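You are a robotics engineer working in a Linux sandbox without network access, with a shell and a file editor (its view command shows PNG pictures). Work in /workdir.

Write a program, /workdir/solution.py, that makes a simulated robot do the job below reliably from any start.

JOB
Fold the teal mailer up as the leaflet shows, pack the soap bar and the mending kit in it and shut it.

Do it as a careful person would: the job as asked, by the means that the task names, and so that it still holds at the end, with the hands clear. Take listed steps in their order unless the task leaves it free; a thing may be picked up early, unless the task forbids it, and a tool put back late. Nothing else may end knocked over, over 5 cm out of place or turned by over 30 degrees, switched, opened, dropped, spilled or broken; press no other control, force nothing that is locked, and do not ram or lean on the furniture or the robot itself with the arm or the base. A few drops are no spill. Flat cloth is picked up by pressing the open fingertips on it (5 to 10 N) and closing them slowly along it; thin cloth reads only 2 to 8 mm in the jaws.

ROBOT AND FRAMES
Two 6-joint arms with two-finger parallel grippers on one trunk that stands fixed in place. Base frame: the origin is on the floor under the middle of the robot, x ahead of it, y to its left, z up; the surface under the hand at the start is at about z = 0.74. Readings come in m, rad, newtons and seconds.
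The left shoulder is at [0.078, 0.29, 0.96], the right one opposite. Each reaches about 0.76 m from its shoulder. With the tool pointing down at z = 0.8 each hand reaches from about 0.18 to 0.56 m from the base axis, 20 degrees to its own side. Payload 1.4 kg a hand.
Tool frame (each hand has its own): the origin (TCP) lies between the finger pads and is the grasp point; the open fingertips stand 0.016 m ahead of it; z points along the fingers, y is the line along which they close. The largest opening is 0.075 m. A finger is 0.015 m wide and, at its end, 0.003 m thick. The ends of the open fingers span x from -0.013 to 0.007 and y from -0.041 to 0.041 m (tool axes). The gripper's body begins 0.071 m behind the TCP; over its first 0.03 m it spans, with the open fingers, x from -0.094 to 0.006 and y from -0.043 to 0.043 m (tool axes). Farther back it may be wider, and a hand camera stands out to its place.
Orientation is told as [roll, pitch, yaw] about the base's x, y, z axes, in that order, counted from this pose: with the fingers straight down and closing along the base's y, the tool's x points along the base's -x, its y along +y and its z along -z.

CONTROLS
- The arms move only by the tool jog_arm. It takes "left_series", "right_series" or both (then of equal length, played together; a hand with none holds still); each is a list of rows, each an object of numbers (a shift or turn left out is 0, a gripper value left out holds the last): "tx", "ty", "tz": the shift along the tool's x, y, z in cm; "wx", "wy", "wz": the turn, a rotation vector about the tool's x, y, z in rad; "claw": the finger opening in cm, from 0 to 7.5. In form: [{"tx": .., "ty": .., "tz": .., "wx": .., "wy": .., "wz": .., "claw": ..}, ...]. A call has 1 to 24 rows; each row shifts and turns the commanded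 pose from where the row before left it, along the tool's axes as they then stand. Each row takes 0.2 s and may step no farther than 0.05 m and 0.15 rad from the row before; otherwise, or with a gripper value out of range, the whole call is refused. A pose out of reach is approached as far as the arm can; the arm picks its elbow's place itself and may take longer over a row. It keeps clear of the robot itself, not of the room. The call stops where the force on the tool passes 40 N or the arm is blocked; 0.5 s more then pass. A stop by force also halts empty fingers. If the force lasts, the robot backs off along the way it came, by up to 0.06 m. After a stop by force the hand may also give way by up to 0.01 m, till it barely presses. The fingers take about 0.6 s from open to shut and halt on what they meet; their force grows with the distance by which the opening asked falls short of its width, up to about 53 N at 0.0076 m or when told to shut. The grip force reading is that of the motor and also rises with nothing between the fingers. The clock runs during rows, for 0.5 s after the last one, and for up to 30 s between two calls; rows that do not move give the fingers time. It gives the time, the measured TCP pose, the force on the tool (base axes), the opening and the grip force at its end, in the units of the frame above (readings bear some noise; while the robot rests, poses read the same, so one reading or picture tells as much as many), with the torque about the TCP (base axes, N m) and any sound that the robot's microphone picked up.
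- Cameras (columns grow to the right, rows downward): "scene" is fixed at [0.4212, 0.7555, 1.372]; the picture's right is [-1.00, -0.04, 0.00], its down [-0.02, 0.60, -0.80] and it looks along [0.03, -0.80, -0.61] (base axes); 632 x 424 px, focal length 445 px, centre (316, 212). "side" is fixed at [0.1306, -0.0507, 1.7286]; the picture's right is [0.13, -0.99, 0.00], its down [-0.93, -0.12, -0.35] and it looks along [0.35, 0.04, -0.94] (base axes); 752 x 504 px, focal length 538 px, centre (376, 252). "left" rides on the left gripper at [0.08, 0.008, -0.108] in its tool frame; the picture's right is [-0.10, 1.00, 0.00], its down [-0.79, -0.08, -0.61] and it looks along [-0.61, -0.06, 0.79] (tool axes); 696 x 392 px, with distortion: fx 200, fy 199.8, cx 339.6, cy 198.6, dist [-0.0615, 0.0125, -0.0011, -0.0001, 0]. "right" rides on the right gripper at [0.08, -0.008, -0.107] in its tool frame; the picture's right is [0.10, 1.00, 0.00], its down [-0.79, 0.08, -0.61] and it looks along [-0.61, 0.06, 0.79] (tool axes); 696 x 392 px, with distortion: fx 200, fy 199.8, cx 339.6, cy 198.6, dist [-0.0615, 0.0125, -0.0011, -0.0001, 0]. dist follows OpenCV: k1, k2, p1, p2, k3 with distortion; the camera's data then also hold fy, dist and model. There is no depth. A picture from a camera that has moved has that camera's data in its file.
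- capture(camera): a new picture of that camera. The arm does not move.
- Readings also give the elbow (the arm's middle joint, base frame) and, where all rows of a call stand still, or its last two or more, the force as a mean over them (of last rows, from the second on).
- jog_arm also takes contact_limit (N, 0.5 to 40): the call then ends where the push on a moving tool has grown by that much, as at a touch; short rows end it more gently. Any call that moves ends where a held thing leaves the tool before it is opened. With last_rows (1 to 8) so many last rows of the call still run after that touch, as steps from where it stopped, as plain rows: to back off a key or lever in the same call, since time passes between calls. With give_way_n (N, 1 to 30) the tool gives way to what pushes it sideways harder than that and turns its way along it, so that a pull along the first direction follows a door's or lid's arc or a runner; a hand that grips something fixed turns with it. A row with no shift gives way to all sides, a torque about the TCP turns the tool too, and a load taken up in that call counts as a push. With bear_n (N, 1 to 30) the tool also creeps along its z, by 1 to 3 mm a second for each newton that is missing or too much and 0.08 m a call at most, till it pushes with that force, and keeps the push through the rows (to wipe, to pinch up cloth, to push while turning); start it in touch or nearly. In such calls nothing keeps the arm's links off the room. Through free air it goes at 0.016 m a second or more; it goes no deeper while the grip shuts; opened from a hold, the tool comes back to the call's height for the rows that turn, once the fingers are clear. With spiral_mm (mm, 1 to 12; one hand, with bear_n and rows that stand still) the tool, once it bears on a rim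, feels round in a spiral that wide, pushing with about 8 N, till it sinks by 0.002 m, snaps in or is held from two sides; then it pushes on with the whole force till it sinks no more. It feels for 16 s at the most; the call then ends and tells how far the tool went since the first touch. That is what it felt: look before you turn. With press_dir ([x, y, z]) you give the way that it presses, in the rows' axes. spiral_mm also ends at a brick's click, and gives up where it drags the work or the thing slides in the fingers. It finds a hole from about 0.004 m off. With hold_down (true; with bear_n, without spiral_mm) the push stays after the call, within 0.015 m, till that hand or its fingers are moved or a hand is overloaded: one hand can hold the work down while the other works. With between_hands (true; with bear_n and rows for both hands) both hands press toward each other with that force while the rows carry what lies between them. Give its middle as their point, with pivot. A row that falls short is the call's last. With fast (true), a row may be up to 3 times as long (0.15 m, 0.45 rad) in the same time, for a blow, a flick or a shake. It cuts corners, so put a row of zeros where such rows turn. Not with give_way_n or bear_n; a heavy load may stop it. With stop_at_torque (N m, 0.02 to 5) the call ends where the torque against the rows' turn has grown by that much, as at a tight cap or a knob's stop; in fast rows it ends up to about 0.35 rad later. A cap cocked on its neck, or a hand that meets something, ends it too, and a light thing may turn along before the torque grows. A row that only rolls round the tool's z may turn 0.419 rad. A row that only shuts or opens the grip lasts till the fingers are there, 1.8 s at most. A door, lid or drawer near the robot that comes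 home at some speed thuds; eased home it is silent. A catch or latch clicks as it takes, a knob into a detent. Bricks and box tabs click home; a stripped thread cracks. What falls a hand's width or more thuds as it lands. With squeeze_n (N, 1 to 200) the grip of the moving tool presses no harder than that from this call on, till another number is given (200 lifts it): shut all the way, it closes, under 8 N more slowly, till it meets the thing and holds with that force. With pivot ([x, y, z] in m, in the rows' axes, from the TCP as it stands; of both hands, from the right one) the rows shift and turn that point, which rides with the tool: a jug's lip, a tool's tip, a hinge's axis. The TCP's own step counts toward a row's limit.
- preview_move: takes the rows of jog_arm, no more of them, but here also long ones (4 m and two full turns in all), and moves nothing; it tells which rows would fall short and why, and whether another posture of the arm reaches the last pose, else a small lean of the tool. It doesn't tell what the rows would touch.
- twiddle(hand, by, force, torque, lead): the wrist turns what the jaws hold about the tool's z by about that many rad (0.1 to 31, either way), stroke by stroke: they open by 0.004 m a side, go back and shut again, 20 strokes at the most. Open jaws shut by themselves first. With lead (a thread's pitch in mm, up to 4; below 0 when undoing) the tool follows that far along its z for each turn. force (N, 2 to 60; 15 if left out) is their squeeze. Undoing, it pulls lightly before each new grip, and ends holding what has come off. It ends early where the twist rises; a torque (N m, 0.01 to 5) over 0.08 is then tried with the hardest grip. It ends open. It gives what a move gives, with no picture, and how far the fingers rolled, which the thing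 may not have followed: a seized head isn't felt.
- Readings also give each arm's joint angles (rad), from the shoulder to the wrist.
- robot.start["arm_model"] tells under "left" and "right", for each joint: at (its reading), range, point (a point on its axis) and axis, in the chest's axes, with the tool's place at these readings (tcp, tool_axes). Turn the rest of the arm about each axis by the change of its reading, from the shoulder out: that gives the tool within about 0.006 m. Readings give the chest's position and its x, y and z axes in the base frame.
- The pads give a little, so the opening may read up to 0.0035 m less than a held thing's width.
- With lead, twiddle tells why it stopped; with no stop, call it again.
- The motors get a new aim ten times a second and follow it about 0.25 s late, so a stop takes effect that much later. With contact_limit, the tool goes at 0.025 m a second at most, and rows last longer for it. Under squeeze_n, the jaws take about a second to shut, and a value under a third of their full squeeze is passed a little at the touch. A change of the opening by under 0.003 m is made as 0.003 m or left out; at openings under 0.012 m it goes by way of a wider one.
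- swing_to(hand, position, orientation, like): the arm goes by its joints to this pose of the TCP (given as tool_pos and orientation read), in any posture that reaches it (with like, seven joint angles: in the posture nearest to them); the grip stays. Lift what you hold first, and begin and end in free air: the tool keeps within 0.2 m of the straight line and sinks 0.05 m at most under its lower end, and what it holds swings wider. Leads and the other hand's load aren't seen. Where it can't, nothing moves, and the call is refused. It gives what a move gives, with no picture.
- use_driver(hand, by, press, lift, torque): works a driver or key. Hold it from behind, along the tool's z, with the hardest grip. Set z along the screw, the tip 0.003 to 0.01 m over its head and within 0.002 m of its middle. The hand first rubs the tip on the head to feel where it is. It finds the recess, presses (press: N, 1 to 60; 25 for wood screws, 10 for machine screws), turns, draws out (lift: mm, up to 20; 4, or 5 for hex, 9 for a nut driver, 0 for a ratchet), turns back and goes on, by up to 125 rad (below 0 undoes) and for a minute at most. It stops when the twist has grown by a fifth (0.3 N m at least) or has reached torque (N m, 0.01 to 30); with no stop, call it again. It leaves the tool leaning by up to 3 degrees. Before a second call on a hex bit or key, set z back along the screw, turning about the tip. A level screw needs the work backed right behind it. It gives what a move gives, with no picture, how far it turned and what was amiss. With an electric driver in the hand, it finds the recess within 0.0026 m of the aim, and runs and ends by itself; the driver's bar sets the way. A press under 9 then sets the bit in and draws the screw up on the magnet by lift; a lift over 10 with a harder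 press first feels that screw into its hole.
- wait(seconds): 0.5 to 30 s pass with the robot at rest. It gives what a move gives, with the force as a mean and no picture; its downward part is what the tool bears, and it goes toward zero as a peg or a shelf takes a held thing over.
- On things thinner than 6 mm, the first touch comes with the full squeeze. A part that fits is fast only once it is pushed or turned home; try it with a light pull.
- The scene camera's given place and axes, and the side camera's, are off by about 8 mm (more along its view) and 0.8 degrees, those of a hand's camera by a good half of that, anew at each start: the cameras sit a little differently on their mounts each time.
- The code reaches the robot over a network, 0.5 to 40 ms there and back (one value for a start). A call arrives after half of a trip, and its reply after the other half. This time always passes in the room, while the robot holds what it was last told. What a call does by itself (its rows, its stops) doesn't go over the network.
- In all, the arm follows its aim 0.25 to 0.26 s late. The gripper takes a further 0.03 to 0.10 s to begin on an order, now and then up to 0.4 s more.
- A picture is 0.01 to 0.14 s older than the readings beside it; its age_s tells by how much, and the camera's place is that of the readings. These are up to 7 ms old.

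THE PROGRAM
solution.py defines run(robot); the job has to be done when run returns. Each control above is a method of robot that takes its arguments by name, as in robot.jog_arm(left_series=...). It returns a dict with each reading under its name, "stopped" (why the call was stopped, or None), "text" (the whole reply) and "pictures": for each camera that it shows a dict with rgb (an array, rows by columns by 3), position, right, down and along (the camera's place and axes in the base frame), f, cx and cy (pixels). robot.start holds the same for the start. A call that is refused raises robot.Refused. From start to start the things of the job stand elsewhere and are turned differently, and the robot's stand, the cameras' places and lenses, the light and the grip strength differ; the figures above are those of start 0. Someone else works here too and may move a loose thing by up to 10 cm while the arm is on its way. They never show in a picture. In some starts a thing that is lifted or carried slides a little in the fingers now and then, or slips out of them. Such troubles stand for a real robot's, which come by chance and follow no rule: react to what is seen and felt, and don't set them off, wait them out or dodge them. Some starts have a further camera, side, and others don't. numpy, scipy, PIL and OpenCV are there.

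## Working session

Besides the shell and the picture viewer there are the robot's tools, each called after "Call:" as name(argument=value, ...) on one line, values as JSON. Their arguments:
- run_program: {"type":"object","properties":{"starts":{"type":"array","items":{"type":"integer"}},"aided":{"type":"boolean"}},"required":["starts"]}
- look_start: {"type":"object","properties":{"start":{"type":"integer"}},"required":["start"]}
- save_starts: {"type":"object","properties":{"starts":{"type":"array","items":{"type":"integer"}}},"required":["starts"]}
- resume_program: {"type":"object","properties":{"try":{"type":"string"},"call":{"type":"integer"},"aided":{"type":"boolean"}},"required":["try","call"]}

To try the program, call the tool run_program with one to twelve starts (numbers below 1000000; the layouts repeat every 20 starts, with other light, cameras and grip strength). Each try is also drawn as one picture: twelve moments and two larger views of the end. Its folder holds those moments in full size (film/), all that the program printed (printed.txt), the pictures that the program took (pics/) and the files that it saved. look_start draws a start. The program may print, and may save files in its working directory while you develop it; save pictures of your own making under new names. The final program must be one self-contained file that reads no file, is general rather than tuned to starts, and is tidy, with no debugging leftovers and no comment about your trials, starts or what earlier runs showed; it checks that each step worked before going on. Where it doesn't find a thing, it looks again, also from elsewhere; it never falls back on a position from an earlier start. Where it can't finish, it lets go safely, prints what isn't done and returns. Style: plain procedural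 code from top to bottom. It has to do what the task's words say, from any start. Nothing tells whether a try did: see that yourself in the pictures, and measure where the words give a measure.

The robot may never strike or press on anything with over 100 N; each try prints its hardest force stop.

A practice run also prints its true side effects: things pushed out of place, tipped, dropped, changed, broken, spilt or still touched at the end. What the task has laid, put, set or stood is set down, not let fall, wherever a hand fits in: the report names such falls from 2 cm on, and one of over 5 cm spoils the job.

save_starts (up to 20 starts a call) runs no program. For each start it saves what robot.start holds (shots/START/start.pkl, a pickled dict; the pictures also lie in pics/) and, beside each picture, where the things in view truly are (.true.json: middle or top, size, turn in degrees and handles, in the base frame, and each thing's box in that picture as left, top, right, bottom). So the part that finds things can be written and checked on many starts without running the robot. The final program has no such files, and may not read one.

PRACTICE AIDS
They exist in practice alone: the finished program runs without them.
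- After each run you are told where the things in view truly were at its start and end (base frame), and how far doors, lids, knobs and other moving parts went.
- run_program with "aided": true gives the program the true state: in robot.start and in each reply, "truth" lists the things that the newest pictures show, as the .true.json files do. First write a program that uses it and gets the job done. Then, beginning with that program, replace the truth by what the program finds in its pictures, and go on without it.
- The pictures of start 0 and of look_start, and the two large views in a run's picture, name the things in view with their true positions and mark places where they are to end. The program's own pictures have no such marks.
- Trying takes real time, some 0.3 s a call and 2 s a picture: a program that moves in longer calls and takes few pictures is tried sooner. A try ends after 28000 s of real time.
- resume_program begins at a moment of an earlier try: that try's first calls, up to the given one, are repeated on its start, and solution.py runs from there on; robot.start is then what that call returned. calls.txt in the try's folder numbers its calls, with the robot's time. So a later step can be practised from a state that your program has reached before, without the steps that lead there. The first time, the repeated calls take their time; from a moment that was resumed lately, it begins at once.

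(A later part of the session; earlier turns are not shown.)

```bash
cd /workdir; cat dev/lib.py; cat dev/l.sh
```

```text
import numpy as np, cv2, pickle, time, os
from scipy.spatial.transform import Rotation as Rot
from kin import *
import fit as F
from util import proj
np.set_printoptions(suppress=True,linewidth=200,precision=1)
DOWN=np.diag([-1.,1,-1]); H=('left','right'); D=np.radians
class G: pass
g=G()
def log(*a):
    with open('log.txt','a') as f: print(*a,file=f)
def rv(v): return Rot.from_rotvec(v).as_matrix()
def vec(R): return Rot.from_matrix(R).as_rotvec()
def rz(a): return rv([0,0,a])
def Rx(a): return rv([D(a),0,0])
def Ry(a): return rv([0,D(a),0])
def Rz(a): return rv([0,0,D(a)])
def unit(v): v=np.asarray(v,float); return v/np.linalg.norm(v)
def meas(h,r=None):
    r=r or g.r
    return np.array(r[h+'_tool_pos']), Rot.from_euler('xyz',r[h+'_orientation']).as_matrix()@DOWN
def qmeas(h): return ik(g.A[h],*meas(h),np.array(g.r[h+'_joint angles'])[IDX])[0]
KEEP=('A','q','claw','r','truth','x','S','C','n','seen','qd','b','F')
def init(robot,state=None):
    g.robot=robot; g.pics=[]
    if robot is not None: cv2.imwrite("/workdir/v/m0.png",np.zeros((8,8,3),np.uint8))
    if state:
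        st=pickle.load(open(f'/workdir/runs/{state[0]}/state_{state[1]}.pkl','rb'))
        for k in st: setattr(g,k,st[k])
        if 'qd' not in st: g.qd={h:qmeas(h) for h in H}; g.b={h:g.q[h]-g.qd[h] for h in H}; g.F={h:np.zeros(6) for h in H}
        return
    g.r=robot.start; g.n=0; g.truth={}; note(g.r)
    g.A={h:arm(g.r,h) for h in H}; g.q={h:qmeas(h) for h in H}; g.claw={h:75 for h in H}
    g.qd=dict(g.q); g.b={h:np.zeros(6) for h in H}; g.F={h:np.zeros(6) for h in H}
    t=g.truth['teal mailer']; g.x=np.zeros(37); g.x[:3]=t['centre'][0]*1000,t['centre'][1]*1000,t['yaw']+90
    g.S=np.diag(np.r_[[1,1,.5],2*([1.2]*6+[5]*3+[.5]*3+[.8]*3+[1.]*2)]**2)
    g.C={}
    for h in H:
        p=g.r['pictures'][h]; tp,tR=meas(h); m=F.mount(p,tp,tR,g.r[h+'_opening'])
        g.C[h]=(m[0],m[1]+m[2])
def save():
    d={k:getattr(g,k) for k in KEEP}; d['r']={k:v for k,v in g.r.items() if k not in('pictures',)}
    pickle.dump(d,open(f'state_{g.n}.pkl','wb'))
def note(r):
    g.seen=set()
    for t in r.get('truth',[]) or []:
        n=t['name'].replace('teal mailer ',''); g.truth[n]=t; g.seen.add(n)
SH={'front wall':'F','back wall':'B','lid':'lid','tuck flap':'tuck'}
for s,S in (('left','L'),('right','R')):
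    for a,b in (('outer wall','o'),('wall top','t'),('inner wall','i'),('front ear','fe'),('back ear','be'),('lid wing','w')): SH[s+' '+a]=S+b
def angles():
    s=' '.join(f"{SH[n]}={g.truth[n]['now']:.0f}" for n in SH if n in g.seen and abs(g.truth[n]['now'])>=1)
    for k,ears,sg in (('F','front ear',-1),('B','back ear',1),('B+lid','lid wing',1)):
        e=[(S,g.truth[n+' '+ears]) for n,S in(('left',1),('right',-1)) if n+' '+ears in g.seen]
        if e and not any(SH[n]==k for n in g.seen if n in SH):
            a=Rz(g.x[2]).T@np.array(e[0][1]['axis'])*e[0][0]; a=np.degrees(np.arctan2(sg*a[2],a[0]))
            if abs(a)>=1: s+=f" {k}~{a:.0f}"
    if 'teal mailer' in g.seen:
        t=g.truth['teal mailer']; p=Rz(g.x[2]).T@(np.array(t['centre'])*1000-[g.x[0],g.x[1],740])
        s+=f" | b {p[0]:.0f},{p[1]:.0f},{p[2]:.0f} y{t['yaw']+90-g.x[2]:.0f} t{t['tilt']}"
    return s
def par(h,x=None):
    x=g.x if x is None else x
    return x[3:20] if h=='left' else x[20:37]
def sag(h,q):
    p,R,J,pt,_=fk(g.A[h],q,True); c=p+R@[-0.04,0,-0.11]
    s=np.zeros(6)
    for i in (3,4): s[i]=0.75*J[3:,i]@np.cross(c-pt[i],[0,0,-8.8])
    return s
def q2M(h,q,x=None):
    x=g.x if x is None else x; y=par(h,x)
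    p,R=fk(g.A[h],q+D(y[:6]+sag(h,q))); M=Rz(x[2])
    B=rv(D([y[15],y[16],0])); o=g.A[h]['pt'][0]*1000
    return M.T@(o+B@(p*1000-o)+y[6:9]-[x[0],x[1],740]),M.T@B@R
def M2q(h,pose,q0):
    y=par(h); M=Rz(g.x[2])
    B=rv(D([y[15],y[16],0])); o=g.A[h]['pt'][0]*1000
    q,e=ik(g.A[h],(o+B.T@(M@pose[0]+[g.x[0],g.x[1],740]-y[6:9]-o))/1000,B.T@M@pose[1],q0)
    return np.clip(q-D(y[:6]+sag(h,q)),g.A[h]['rng'][:,0]+0.01,g.A[h]['rng'][:,1]-0.01),e
def camM(h,q,x=None):
    p,R=q2M(h,q,x); y=par(h,x)
    return R@rv(D(y[9:12]))@g.C[h][0], p+R@(g.C[h][1]+y[12:15])
def now(h): return q2M(h,qmeas(h))
def cmd(h): return q2M(h,g.q[h])
def frame(z,y=None,x=None):
    z=unit(z)
    if y is not None: x=unit(np.cross(y,z)); y=np.cross(z,x)
    else: y=unit(np.cross(z,x)); x=np.cross(y,z)
    return np.stack([x,y,z],1)
TIP=(0,0,16)
def P(p,R,tip=TIP): return np.asarray(p,float)-R@np.asarray(tip,float),R
def at(pose,tip=TIP): return pose[0]+pose[1]@np.asarray(tip,float)
def call(name,**k):
    r=getattr(g.robot,name)(**k); g.n+=1; note(r)
    if 'left_tool_pos' in r: g.r=r
    return r
def interp(a,b,t): return a[0]+(b[0]-a[0])*t, a[1]@rv(vec(a[1].T@b[1])*t)
KP=np.array([75,72,75,10,10,10.]); DEAD=D([0.22,0.85,0.7,0.47,0.42,0.27])
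def W(p,R,o=None,F=(0,0,0),tip=TIP):
    """waypoint: TCP place, axes, opening, wrench about the TCP"""
    r=R@np.asarray(tip,float); F=np.asarray(F,float)
    return (np.asarray(p,float)-r,R,o,np.r_[F,np.cross(r,F)/1000])
def full(w,h): return (w[0],w[1],w[2] if len(w)>2 and w[2] is not None else None,w[3] if len(w)>3 else np.zeros(6))
def des(h): return q2M(h,g.qd[h])+(g.claw[h],g.F[h])
def jcmd(h,q,Fw,b):
    J=fk(g.A[h],q,True)[2]; M=Rz(g.x[2])
    return np.clip(q+J.T@np.r_[M@Fw[:3],M@Fw[3:]]/KP+b,g.A[h]['rng'][:,0]+0.005,g.A[h]['rng'][:,1]-0.005)
def go(left=None,right=None,v=150,w=0.7,lc=None,rc=None,tag='',hold=0,quiet=False,**kw):
    paths={h:([p] if isinstance(p,tuple) else list(p)) for h,p in zip(H,(left,right)) if p is not None}
    for h,c in zip(H,(lc,rc)):
        if c is not None:
            g.claw[h]=c
            if h not in paths: paths[h]=[des(h)]
    n=max(len(p) for p in paths.values())
    for h in paths: paths[h]=[full(x,h) for x in paths[h]+[paths[h][-1]]*(n-len(paths[h]))]
    seq={h:[] for h in paths}; cur={h:des(h) for h in paths}
    for i in range(n):
        k=1
        for h in paths:
            a,b=cur[h],paths[h][i]; q1,e=M2q(h,b,g.qd[h])
            k=max(k,np.linalg.norm(b[0]-a[0])/min(v*0.2,34),np.linalg.norm(vec(a[1].T@b[1]))/min(w*0.2,0.11),np.linalg.norm(b[3][:3]-a[3][:3])/3,abs(q1-g.qd[h]).max()/(w*0.2))
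        k=int(np.ceil(k-1e-6))
        for h in paths:
            a,b=cur[h],paths[h][i]; c0=g.claw[h]; c1=c0 if b[2] is None else b[2]
            for j in range(k):
                t=(j+1)/k; q,e=M2q(h,interp(a,b,t),g.qd[h])
                if e>0.004: log('UNREACHABLE',h,i,e,np.degrees(q)); raise SystemExit
                g.b[h]=np.clip(g.b[h]+6*(q-g.qd[h]),-DEAD,DEAD); g.qd[h]=q; g.F[h]=a[3]+(b[3]-a[3])*t
                seq[h].append((jcmd(h,q,g.F[h],g.b[h]),c0+(c1-c0)*t))
            cur[h]=b; g.claw[h]=c1
    for h in seq: seq[h]+=[seq[h][-1]]*hold
    return play(seq,tag,quiet,**kw)
def play(seq,tag='',quiet=False,**kw):
    N=len(next(iter(seq.values())))
    for s in range(0,N,24):
        args={}; old=dict(g.q)
        for h in seq:
            rows=[]; a=fk(g.A[h],g.q[h])
            for qq,c in seq[h][s:s+24]:
                b=fk(g.A[h],qq); t=a[1].T@(b[0]-a[0])*100; w_=vec(a[1].T@b[1])
                row=dict(tx=t[0],ty=t[1],tz=t[2],wx=w_[0],wy=w_[1],wz=w_[2],claw=c/10)
                rows.append({k:float(x) for k,x in row.items()}); a=b; g.q[h]=qq
            args[h+'_series']=rows
        r=call('jog_arm',**args,**kw)
        extra=[l for l in r['text'].split('\n') if not l.startswith(('time','left_','right_','chest','left joints','right joints','stops so'))]
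        if (not quiet and s+24>=N) or extra: report(tag,list(seq),extra)
        save()
        if r['stopped'] or any('short' in l or 'reach' in l for l in extra): log(*extra); raise SystemExit
    return r
def felt(h):
    """force that the tool puts on the world, from the joints' give"""
    q=qmeas(h); J=fk(g.A[h],q,True)[2][:3]; J=J+np.cross(fk(g.A[h],q,True)[2][3:].T,meas(h)[1]@[0,0,0.016]).T
    w=1/(DEAD*KP); return Rz(g.x[2]).T@np.linalg.lstsq((J*w).T,(g.q[h]-g.b[h]-q)*KP*w,rcond=None)[0]
def report(tag='',hands=H,extra=()):
    s=f"#{g.n} {tag}"
    for h in hands:
        p=at(now(h)); e=p-at(des(h)); Fo=felt(h)
        c=lambda v:','.join(str(int(round(x))) for x in v)
        s+=f" {h[0].upper()}{c(p)} e{c(e)} F{c(Fo)}"+(f" o{g.r[h+'_opening']*1000:.1f}" if 0.3<g.r[h+'_opening']*1000<74 else '')
    log(' '.join((s+' | '+angles()).split()),*[e[:110] for e in extra])
def snap(*cams,tag='',show=True):
    for c in cams:
        r=call('capture',camera=c); p=r['pictures'][c]
        pickle.dump(dict(pic=p,cam=c,r={k:v for k,v in g.r.items() if k not in('pictures','text')},truth=r.get('truth'),tag=tag),open(f'pic_{g.n:03d}.pkl','wb'))
        im=p['rgb']
        if c not in H:
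            q=proj(p,(np.array([g.x[0],g.x[1],780])+Rz(g.x[2])@[40,0,0])/1000); x=int(np.clip(q[0]-170,0,im.shape[1]-340)); y=int(np.clip(q[1]-110,0,im.shape[0]-200))
            im=im[y:y+200,x:x+340]
        else: im=im[:320,70:620]
        if show: g.pics.append((c,f'{g.n} {tag}',im))
    if show: log(f'#{g.n} snap',*cams,tag,angles()); montage()
    save(); return p
def montage(cols=3):
    w,h=510,300; ims=[]
    for c,t,im in g.pics:
        im=cv2.resize(im,(w,h),interpolation=cv2.INTER_CUBIC).copy(); cv2.putText(im,c+' '+t,(4,18),0,0.6,(255,255,0),2); ims.append(im)
    for k in range(0,len(ims),12):
        a=ims[k:k+12]
        while len(a)%cols: a.append(0*ims[0])
        cv2.imwrite(f'/workdir/v/m{k//12}.png',np.vstack([np.hstack(a[i:i+cols]) for i in range(0,len(a),cols)])[...,::-1])
PN=F.samples(F.half)
def look(h,show=False,update=True,sel=None,rads=(25,15,8,4,2,2)):
    p=snap(h,show=show); q=qmeas(h); R0,t0=camM(h,q)
    Pp,Nn=PN
    if sel is not None: k=sel(Pp); Pp,Nn=Pp[k],Nn[k]
    R,t,n,m=F.fit(p,R0,t0,Pp,Nn,rads)
    y=par(h); Rt=R@(rv(D(y[9:12]))@g.C[h][0]).T; pose=(t-Rt@(g.C[h][1]+y[12:15]),Rt)
    def res(x):
        Rc,tc=camM(h,q,x); a=Rc.T@(at(q2M(h,q,x))-tc)
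        return np.r_[t+R@a-(tc+Rc@a),np.degrees(vec(R@Rc.T))]
    e=res(g.x); log(f'#{g.n} look {h} n={n} m={m:.2f} err',e)
    a=at(pose)-t; B=np.zeros((6,6)); B[:3,:3]=np.cross(np.eye(3),a).T/100; B[:3,3:]=np.eye(3); B[3:,:3]=np.eye(3)*0.573; Cv=B@F.fit.cov@B.T
    if update and m<0.3:
        x0=g.x.copy(); x=x0.copy()
        for _ in range(2):
            e=res(x); J=np.stack([(e-res(x+d*0.01))/0.01 for d in np.eye(37)],1)
            K=g.S@J.T@np.linalg.inv(J@g.S@J.T+np.diag([.4,.4,.2,.02,.02,.02])+Cv); x=x0+K@(e+J@(x-x0))
        g.S=g.S-K@J@g.S; g.x=x; save()
    return pose
def shift(pose,d): return (pose[0]+np.asarray(d,float),pose[1])
def turn(pose,c,R): c=np.asarray(c,float); return (c+R@(pose[0]-c),R@pose[1])+tuple(pose[2:3])
def settle(h,pose,n=2,tol=0.7,tip=TIP,**k):
    go(**{h:pose},**k)
    for _ in range(n):
        a=now(h); e=at(pose,tip)-at(a,tip); dR=pose[1]@a[1].T
        if np.abs(e).max()<tol: break
        c=cmd(h); go(**{h:P(at(c,tip)+e,dR@c[1],tip)},hold=1,quiet=True)
def calibrate():
    for a,b,ya,t in ((-40,190,-20,10),(50,140,70,-20),(-10,120,0,-30),(20,170,-50,0)):
        go(left=P([a,b,90],Rx(t)@Rz(-ya)@DOWN),right=P([a,-b,90],Rx(-t)@Rz(ya)@DOWN),hold=2,quiet=True)
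        look('left'); look('right')

def tips(h):
    p=now(h); o=g.r[h+'_opening']*500+2
    return at(p,(0,-o,16)),at(p,(0,o,16))
def rep(h): log('   -y',tips(h)[0],'+y',tips(h)[1],'grip',g.r[h+'_grip_force'])

SG={'left':1,'right':-1}
def both(f,**k): return go(left=f(1),right=f(-1),**k)
def T(s,tilt=0,pitch=0,yaw=0): return Rx(-s*tilt)@Ry(-pitch)@Rz(s*yaw)@DOWN
def sync():
    t=g.truth['teal mailer']; q=dict(g.q); a=t['yaw']+90
    ax=[g.truth[k]['axis'] for k in ('front wall',) if k in g.seen]
    g.x[:3]=t['centre'][0]*1000,t['centre'][1]*1000,a; save()
def up(d=25,hands=H,**k): go(**{h:shift(now(h),[0,0,d]) for h in hands},quiet=True,**k)
def sd(a): return np.sin(D(a))
def cd(a): return np.cos(D(a))
#!/bin/bash
d=$(ls -d /workdir/runs/*/ | sort | tail -1); echo $d; cat $d/log.txt | cut -c1-${1:-260}
```

```bash
cd /workdir; cat dev/st.py
```

```text
from geo import *
def Z(f): return (0,0,-f)
def chain(*a,s=1):
    """edge of the side flap for outer, top, inner angles"""
    v,z,t=88,1.5,0
    for L,x in zip((63.4,6.6,62),a): t+=x; v+=L*cd(t); z+=L*sd(t)
    return v,z,t
def drag(x0,y0=0,yaw=0):
    def pose(s,z,F=0): return W([0,s*75,z],T(s,20,10),0,Z(F))
    both(lambda s:pose(s,25),quiet=True)
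    both(lambda s:[pose(s,3),pose(s,3,4)],v=40,w=0.3,tag='press')
    M=Rz(g.x[2]); d=M.T@[x0-g.x[0],y0-g.x[1],0]; a=yaw-g.x[2]; n=int(abs(a)/10)+1
    def mv(s,z,F,t,mu=0):
        p=pose(s,z,F); R=Rz(a*t); tip=R@at(p)+d*t; dirn=unit(Rz(a*(t+.01))@at(p)+d*(t+.01)-tip)
        return W(tip,R@p[1],0,np.array(Z(F))+dirn*F*mu)
    both(lambda s:[mv(s,3,4,i/n,0.6) for i in range(n+1)],v=60,w=0.3,tag='drag')
    both(lambda s:[mv(s,3,2,1),mv(s,3,0,1),mv(s,40,0,1)],v=60,quiet=True)
    snap('scene',show=False); sync(); log(g.x[:3])
def squeeze_inner(top=75):
    def pose(s,v,z,F=(0,0),t=8,o=75): return W([0,s*v,z],T(s,t,5),o,(0,s*F[0],F[1]),(5,s*o/2,16))
    def arc(s,a,N,r=67): return pose(s,151.4+r*cd(a),r*sd(a),(-N*cd(a),-N*sd(a)))
    both(lambda s:pose(s,229,40),quiet=True)
    both(lambda s:pose(s,229,12),v=60,quiet=True)
    look('left'); look('right')
    both(lambda s:[pose(s,229,0),pose(s,229,0,(0,-4))],v=40,w=0.3,tag='down')
    both(lambda s:[pose(s,218,0,(-6,-3)),pose(s,218,0,(-5,-2))],v=40,w=0.3,tag='in')
    both(lambda s:[pose(s,217,12,(-5,0))]+[arc(s,a,6) for a in(25,40,55,66,55,40)]+[arc(s,28,3),arc(s,22,0,80)],v=60,tag='bend')
def ipose(s,back=0,o=30,t=52):
    R=T(s,t,8); return W(np.array([0,s*196,27])-R[:,2]*back,R,o)
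def one(s,path,**k): return go(**{H[s<0]:path},**k)
def pinch_inner(s):
    def low(v,z,o=26): return W([0,s*v,z],T(s,52,8),o,tip=(0,s*o/2,16))
    one(s,[low(250,50),low(236,14)],quiet=True)
    one(s,[low(230,4),low(210,4),low(200,18)],v=40,w=0.3,quiet=True)
    one(s,ipose(s,0,0),hold=3,v=40,tag='pinch')
def pit(s,a,d=(0,0,0),o=0):
    p=turn(ipose(s,0,o),[-116 if a>0 else 54,0,0],Ry(-a)); return (p[0]+d,)+p[1:]
def press(s,uv,R,F=14,via=60):
    one(s,[W([*uv,via],R,0),W([*uv,14],R,0)],quiet=True,w=0.8)
    one(s,[W([*uv,3],R,0),W([*uv,3],R,0,Z(F))],v=40,w=0.3,tag='hold')
def unpress(s,dz=50):
    p=des(H[s<0]); one(s,[p[:2],shift(p,[0,0,dz])],v=80,quiet=True)
def crease(al,L): return 6.4e-2*L*min(al,0.35*al+7.8)
def lidpush(al,r=68,v=50,t=68,p=0,off=8,k=0,rad=0):
    n=np.array([-sd(al),0,cd(al)]); e=np.array([cd(al),0,sd(al)]); F=k*crease(al,170)/r
    return W(np.array([54,v,1.5])+r*e-off*n,T(1,t,p),0,F*(n-rad*e))
HB=lean(-1,40,0,-90)
def back_wall():
    go(left=[W([90,250,80],T(1,30,10),0),W([165,175,45],T(1,52,8),0)],quiet=True)
    pinch_inner(-1); go(right=[pit(-1,a) for a in(8,18)],w=0.4,tag='lift')
    go(left=[W([170,140,25],T(1,55,5),0),W([170,100,25],T(1,62,3),0),W([170,55,25],T(1,66,2),0),W([168,55,45],T(1,66,2),0)],v=80,tag='under'); snap('scene')
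    go(right=[pit(-1,a) for a in(10,6)],w=0.3,tag='lower')
    go(right=pit(-1,6,o=30),hold=2,quiet=True)
    go(right=[ipose(-1,50),W([-10,-240,90],T(-1,45,0),30),W([-25,-150,110],lean(-1,30,30,-45),0)],tag='out')
    press(-1,(-22,-15),HB,20,80); snap('scene')
    hb=lambda f:W([-22,-15,3],HB,0,(f,0,-20))
    for a in [(35,115,55,66,2),(50,112,55,66,0),(65,108,55,66,0),(75,100,50,65),(85,70,45),(100,55,45,62),(115,55,45,60,0,6),(132,55,45,60,0,4)]:
        p=lidpush(*a,k=0.8,rad=0.3*(a[0]>90)); go(left=p,right=hb(-p[3][0]*0.7),v=50,w=0.3,tag=f'b{a[0]}')
        if a[0] in(65,100): snap('scene')
    snap('scene')
    go(left=[lidpush(a,55,45,60,0,5,k=0.8*max(a-80,0)/52) for a in range(125,64,-10)],right=[hb(0)],v=15,tag='ease')
    go(left=W([110,180,110],T(1,50,5),0),quiet=True); unpress(-1)
    snap('scene')
def move(x0,y0=0,yaw=0,u=-28,v=68,R=lambda s:T(s,20,6),N=4.5):
    def pose(s,z,F=0): return W([u,s*v,z],R(s),0,Z(F))
    both(lambda s:[W([u-10,s*(v+30),110],R(s),0),pose(s,25)],quiet=True)
    both(lambda s:[pose(s,3),pose(s,3,N)],v=40,w=0.3,tag='press')
    M=Rz(g.x[2]); d=M.T@[x0-g.x[0],y0-g.x[1],0]; a=yaw-g.x[2]; n=int(abs(a)/10)+1
    def mv(s,z,F,t,mu=0):
        p=pose(s,z,F); R=Rz(a*t); tip=R@at(p)+d*t; dirn=unit(Rz(a*(t+.01))@at(p)+d*(t+.01)-tip)
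        return W(tip,R@p[1],0,np.array(Z(F))+dirn*F*mu)
    both(lambda s:[mv(s,3,N,i/n,0.6) for i in range(n+1)],v=60,w=0.3,tag='drag')
    both(lambda s:[mv(s,3,2,1),mv(s,3,0,1),mv(s,40,0,1)],v=60,quiet=True)
    snap('scene',show=False); sync(); log(g.x[:3])
HF=W([14,-38,3],lean(-1,25,90,-90),0)
def fedge(u,z,F=(0,0),o=40,t=10): return W([u,40,z],lean(1,t,0,-90),o,(F[0],0,F[1]),(0,-o/2,16))
def farc(a,N,r=61): return fedge(-54-r*cd(a),r*sd(a),(N*cd(a),-N*sd(a)))
def fpush(al,r=52,k=0.45,off=5,t=42):
    n=np.array([sd(al),0,cd(al)]); e=np.array([-cd(al),0,sd(al)])
    return W(np.array([-54,32,1.5])+r*e-off*n,lean(1,t,25,-90),0,k*crease(al,170)/r*n)
def twist(a,o=0): return turn(ipose(-1,0,o),[-54,0,0],Ry(-a))
HT=lean(1,25,20,-90)
def front_wall():
    go(left=[W([-70,90,80],lean(1,22,30,-60),0)],right=W([-10,-200,100],T(-1,35,8),26),quiet=True)
    press(1,(-78,35),HT,14,50)
    pinch_inner(-1)
    for a in(20,35,52): go(right=[twist(a-8),twist(a)],w=0.4,tag=f'tw{a}')
    snap('scene')
    go(right=[twist(a) for a in(40,30,22)],w=0.25,tag='lower')
    unpress(1,50); go(right=[twist(a) for a in(12,2)],w=0.3,tag='flat')
    go(right=twist(2,o=30),hold=2,quiet=True)
    go(right=[ipose(-1,50),W([-10,-240,90],T(-1,45,0),30),W([-5,-130,100],T(-1,35,15),0)],left=W([-140,40,50],lean(1,38,15,-90),0),tag='out')
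def front_wall2():
    press(-1,at(HF)[:2],HF[1],22)
    go(left=[W([-135,28,25],lean(1,38,25,-90),0),W([-125,25,8],lean(1,38,25,-90),0),fpush(15,k=0)],v=80,tag='under')
    go(left=[fpush(a) for a in(35,55,75,90,105,120,132,144)],v=60,w=0.3,tag='f')
    snap('scene')
    go(left=[fpush(a,k=0.45*max(a-75,0)/65) for a in range(130,55,-10)],v=25,tag='ease')
    go(left=W([-110,60,90],lean(1,30,25,-90),0),quiet=True); snap('scene'); sync()
def earpose(s,sg,b,dl=20,r=36,h=28,off=8,t=55,p=0,k=0.5):
    up=np.array([sg*sd(dl),0,cd(dl)]); inn=np.array([-sg*cd(dl),0,sd(dl)]); out=np.array([0,s,0])
    e=cd(b)*out+sd(b)*inn; n=-sd(b)*out+cd(b)*inn
    return W(np.array([sg*54,s*85,1.5])+h*up+r*e-off*n,T(s,t,p),0,k*crease(b,56)/r*n)
def ears(s):
    for sg,t,p in((-1,55,5),(1,50,26)):
        dl=90-g.truth['back wall' if sg>0 else 'front wall']['now']
        E=lambda b,**k:earpose(s,sg,b,dl,t=t,p=p,**k)
        one(s,[shift(E(-30,k=0,r=60),[0,s*10,70]),E(-30,k=0,r=50)],quiet=True)
        one(s,[E(-20,k=0)]+[E(b) for b in(0,25,50,75,100,120,135,150)],v=60,w=0.3,tag='ear'); snap('scene')
        one(s,[E(b,k=0.5*max(b-80,0)/70) for b in range(135,50,-15)],v=30,tag='ease')
        one(s,shift(E(50,k=0),[0,s*30,50]),quiet=True)
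def earpt(dl,b=76,l=38,h=52): return np.array([54+h*sd(dl)-l*sd(b)*cd(dl),85+l*cd(b),1.5+h*cd(dl)+l*sd(b)*sd(dl)])
def vpress(s,dl,F=0,dz=0,b=76):
    p=earpt(dl,b); return W([0,s*p[1],p[2]+dz],lean(s,12,90,-90),min(2*p[0]-3,75),Z(F),(-1.5,0,16))
def roll(s,o,Tt,tilt,w=None,d=42,F=(0,0),p=22,u=-8):
    a=o+Tt; q=np.array([88+63.4*cd(o)+6.6*cd(o+Tt/2)+d*cd(a)+1.5*sd(a),1.5+63.4*sd(o)+6.6*sd(o+Tt/2)+d*sd(a)-1.5*cd(a)])
    if w is None: w=min((90.5-q[0])/cd(tilt),75)
    return W([u,s*q[0],q[1]],T(s,tilt,p),w,(0,-s*F[0],-F[1]),(0,-s*w/2,16))
ROLL=[(15,25,55,0,50,(0,-1),8),(40,25,55,0,48,(1,-1),10),(65,30,55,40,45,(1.5,0),14),(90,40,55,65,42,(2,0),18),(92,65,50,None,42,(2,1)),(92,90,38,None,42,(2.5,1.5)),(90,115,27,None,42,(3,1.5)),(90,140,16,None,42,(3,1.5)),(90,160,8,None,42,(3,1)),(90,176,3,None,42,(3,1))]
def repush():
    press(1,(0,30),lean(1,25,90,-90),18,90)
    def fp(al):
        n=np.array([sd(al),0,cd(al)]); e=np.array([-cd(al),0,sd(al)])
        return W(np.array([-54,-30,1.5])+50*e-5*n,lean(-1,40,25,-90),0,n*max(al-60,0)/12)
    go(right=[shift(fp(35),[-10,0,60]),fp(35)],quiet=True); go(right=[fp(a) for a in(55,75,95)],v=60,tag='F'); go(right=[fp(75),fp(55),shift(fp(55),[-20,-30,50])],v=40,tag='F')
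    def bp(al,v=-55):
        n=np.array([-sd(al),0,cd(al)]); e=np.array([cd(al),0,sd(al)])
        return W(np.array([54,v,1.5])+60*e-8*n,T(-1,62,0),0,n*max(al-60,0)/15)
    go(right=[W([-20,-190,100],T(-1,50,5),0),W([115,-170,60],T(-1,55,5),0),bp(35,-140),bp(35)],quiet=True); go(right=[bp(a) for a in(55,75,95)],v=60,tag='B'); go(right=[bp(75),bp(55),bp(55,-160)],v=40,tag='B')
    go(right=W([0,-180,120],lean(-1,25,90,-50),69),quiet=True); unpress(1,90); snap('scene'); sync()
def vhold(s,dl):
    one(s,[vpress(s,dl,0,50),vpress(s,dl,0,8)],quiet=True); snap('scene',H[s<0])
    one(s,[vpress(s,dl),vpress(s,dl,5)],v=30,w=0.3,tag='touch')
    one(s,[vpress(s,dl*.66,7),vpress(s,dl*.33,10),vpress(s,0,13)],v=10,w=0.3,hold=1,tag='draw'); snap('scene')
def side(s):
    R=T(s,55,8)
    one(s,[W([-8,s*230,80],R,0),W([-8,s*238,20],R,0)],quiet=True)
    one(s,[W([-8,s*232,6],R,0),W([-8,s*208,6],R,0)],v=40,w=0.3,tag='under')
    for i,r in enumerate(ROLL):
        one(s,roll(s,*r),v=50,w=0.4,tag=f'r{r[0]},{r[1]}',quiet=i in(0,1,4,6))
        pass
    p=des(H[s<0]); one(s,(p[0],p[1],0,p[3]),hold=4,tag='shut',squeeze_n=20)
def vp(s,dl,F=0,dz=0,o=None,t=50,b=78,l=36,du=0,sp=0):
    p=earpt(dl,b,l,53); return W([du,s*p[1],p[2]+dz],lean(s,t,90,90+sp),min(2*p[0]-5,75) if o is None else o,Z(F),(-15,0,2))
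def tq(h): return (g.q[h]-g.b[h]-qmeas(h))[5]*10
def vhold(s,dl,du=0):
    h=H[s<0]
    one(s,[vp(s,dl,0,50),vp(s,dl,0,8)],quiet=True)
    du-=(now(h)[0]-des(h)[0])[0]
    one(s,[vp(s,dl,du=du),vp(s,dl,6,du=du)],v=30,w=0.3,tag='touch'); sp=0
    for a,f in((dl,14),(dl*.66,16),(dl*.33,18),(0,18),(0,18),(0,18)):
        one(s,vp(s,a,f,du=du,sp=sp),v=10,w=0.3,hold=1,tag=f'draw {sp:.1f}'); t=tq(h); log('  tq',round(t,3)); sp+=s*np.degrees(t/10)*2.5
    snap(h)
def bpress(al,F,r=50,v=45,t=30,off=4,p=0):
    n=np.array([-sd(al),0,cd(al)]); e=np.array([cd(al),0,sd(al)])
    return W(np.array([54,v,1.5])+r*e-off*n,T(1,t,p),0,F*n)
def fpress(al,F,r=52,off=4,t=42):
    n=np.array([sd(al),0,cd(al)]); e=np.array([-cd(al),0,sd(al)])
    return W(np.array([-54,34,1.5])+r*e-off*n,lean(1,t,25,-90),0,F*n)
def front_wall2():
    press(-1,at(HF)[:2],HF[1],22)
    go(left=[W([-135,28,25],lean(1,38,25,-90),0),W([-125,25,8],lean(1,38,25,-90),0),fpush(15,k=0)],v=80,tag='under')
    go(left=[fpush(a) for a in(35,55,75,90,105,120,132)]+[fpress(a,F,t=42-(a-145)/2) for a,F in((145,10),(154,15),(163,20),(168,22))],v=60,w=0.3,hold=1,tag='f')
    go(left=[fpress(a,10*max(a-90,0)/70,t=min(42,42-(a-145)/2)) for a in range(160,65,-10)],v=25,tag='ease')
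    go(left=W([-110,60,90],lean(1,30,25,-90),0),quiet=True); snap('scene'); sync()
def ears(s,h=20):
    for sg,t,p in((-1,55,5),(1,50,26)):
        dl=90-g.truth['back wall' if sg>0 else 'front wall']['now']
        E=lambda b,**k:earpose(s,sg,b,dl,t=t,p=p,h=h,**k)
        one(s,[W([sg*112,s*150,70],T(s,t,p),0),W([sg*112,s*118,h],T(s,t,p),0)],quiet=True)
        one(s,[E(-30,k=0)]+[E(b) for b in(0,25,50,75,100,120,135,150)],v=60,w=0.3,tag='ear'); snap('scene')
        one(s,[E(b,k=0.5*max(b-80,0)/70) for b in range(135,50,-15)],v=30,tag='ease')
        one(s,shift(E(50,k=0),[0,s*30,50]),quiet=True)
def nudge(s):
    for sg,t,p,h in((1,68,5,30),(-1,55,0,40)):
        if sg<0: R=lean(s,50,60,-60)
        else: R=T(s,t,p)
        Q=lambda u,v,f=0:W([sg*u,s*v,h],R,0,(-sg*f,0,0))
        one(s,[shift(Q(100,150),[0,0,20 if sg>0 else 40]),Q(95,110),Q(90,62)],quiet=True)
        one(s,[Q(70,62,1),Q(58,62,3)],v=40,hold=1,tag='nudge')
        one(s,[Q(70,62),Q(90,62)],v=30,tag='ease'); one(s,[Q(95,110),shift(Q(80,160),[0,0,30])],quiet=True)
def ears(s,h=19,which=(-1,1)):
    for sg in which:
        R=T(s,55,5) if sg<0 else lean(s,55,45,0)
        dl=90-g.truth['back wall' if sg>0 else 'front wall']['now']
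        def E(b,**k):
            e=earpose(s,sg,b,dl,h=h,t=0,**k); F=e[3][:3]; return W(at(e),R,0,F)
        one(s,[W([sg*112,s*150,70],R,0),W([sg*112,s*118,h],R,0)],quiet=True)
        one(s,[E(-30,k=0)]+[E(b) for b in(0,25,50,75,100,120,135,150 if sg<0 else 158)],v=60,w=0.3,tag='ear')
        one(s,[E(b,k=0.5*max(b-80,0)/70) for b in range(135,50,-15)],v=30,tag='ease')
        one(s,shift(E(50,k=0),[0,s*30,50]),quiet=True)
def earhold(s,u=5):
    R=T(s,0,22); Q=lambda z,o,f=0:W([u,s*87,z],R,o,Z(f))
    one(s,[Q(95,44),Q(40,44)],quiet=True); one(s,Q(12,44),v=60,tag='straddle')
    one(s,Q(12,0),hold=3,tag='pinch'); one(s,Q(12,0,12),v=40,tag='bear')
def finish(s):
    h=H[s<0]; p=des(h)
    for f in(10,20): one(s,W(at(now(h)),p[1],0,Z(f)),v=40,hold=2,tag=f'down{f}')
    one(s,W(at(now(h)),p[1],0),v=40,hold=1,quiet=True)
    one(s,des(h)[:2]+(40,),hold=3,tag='open')
```

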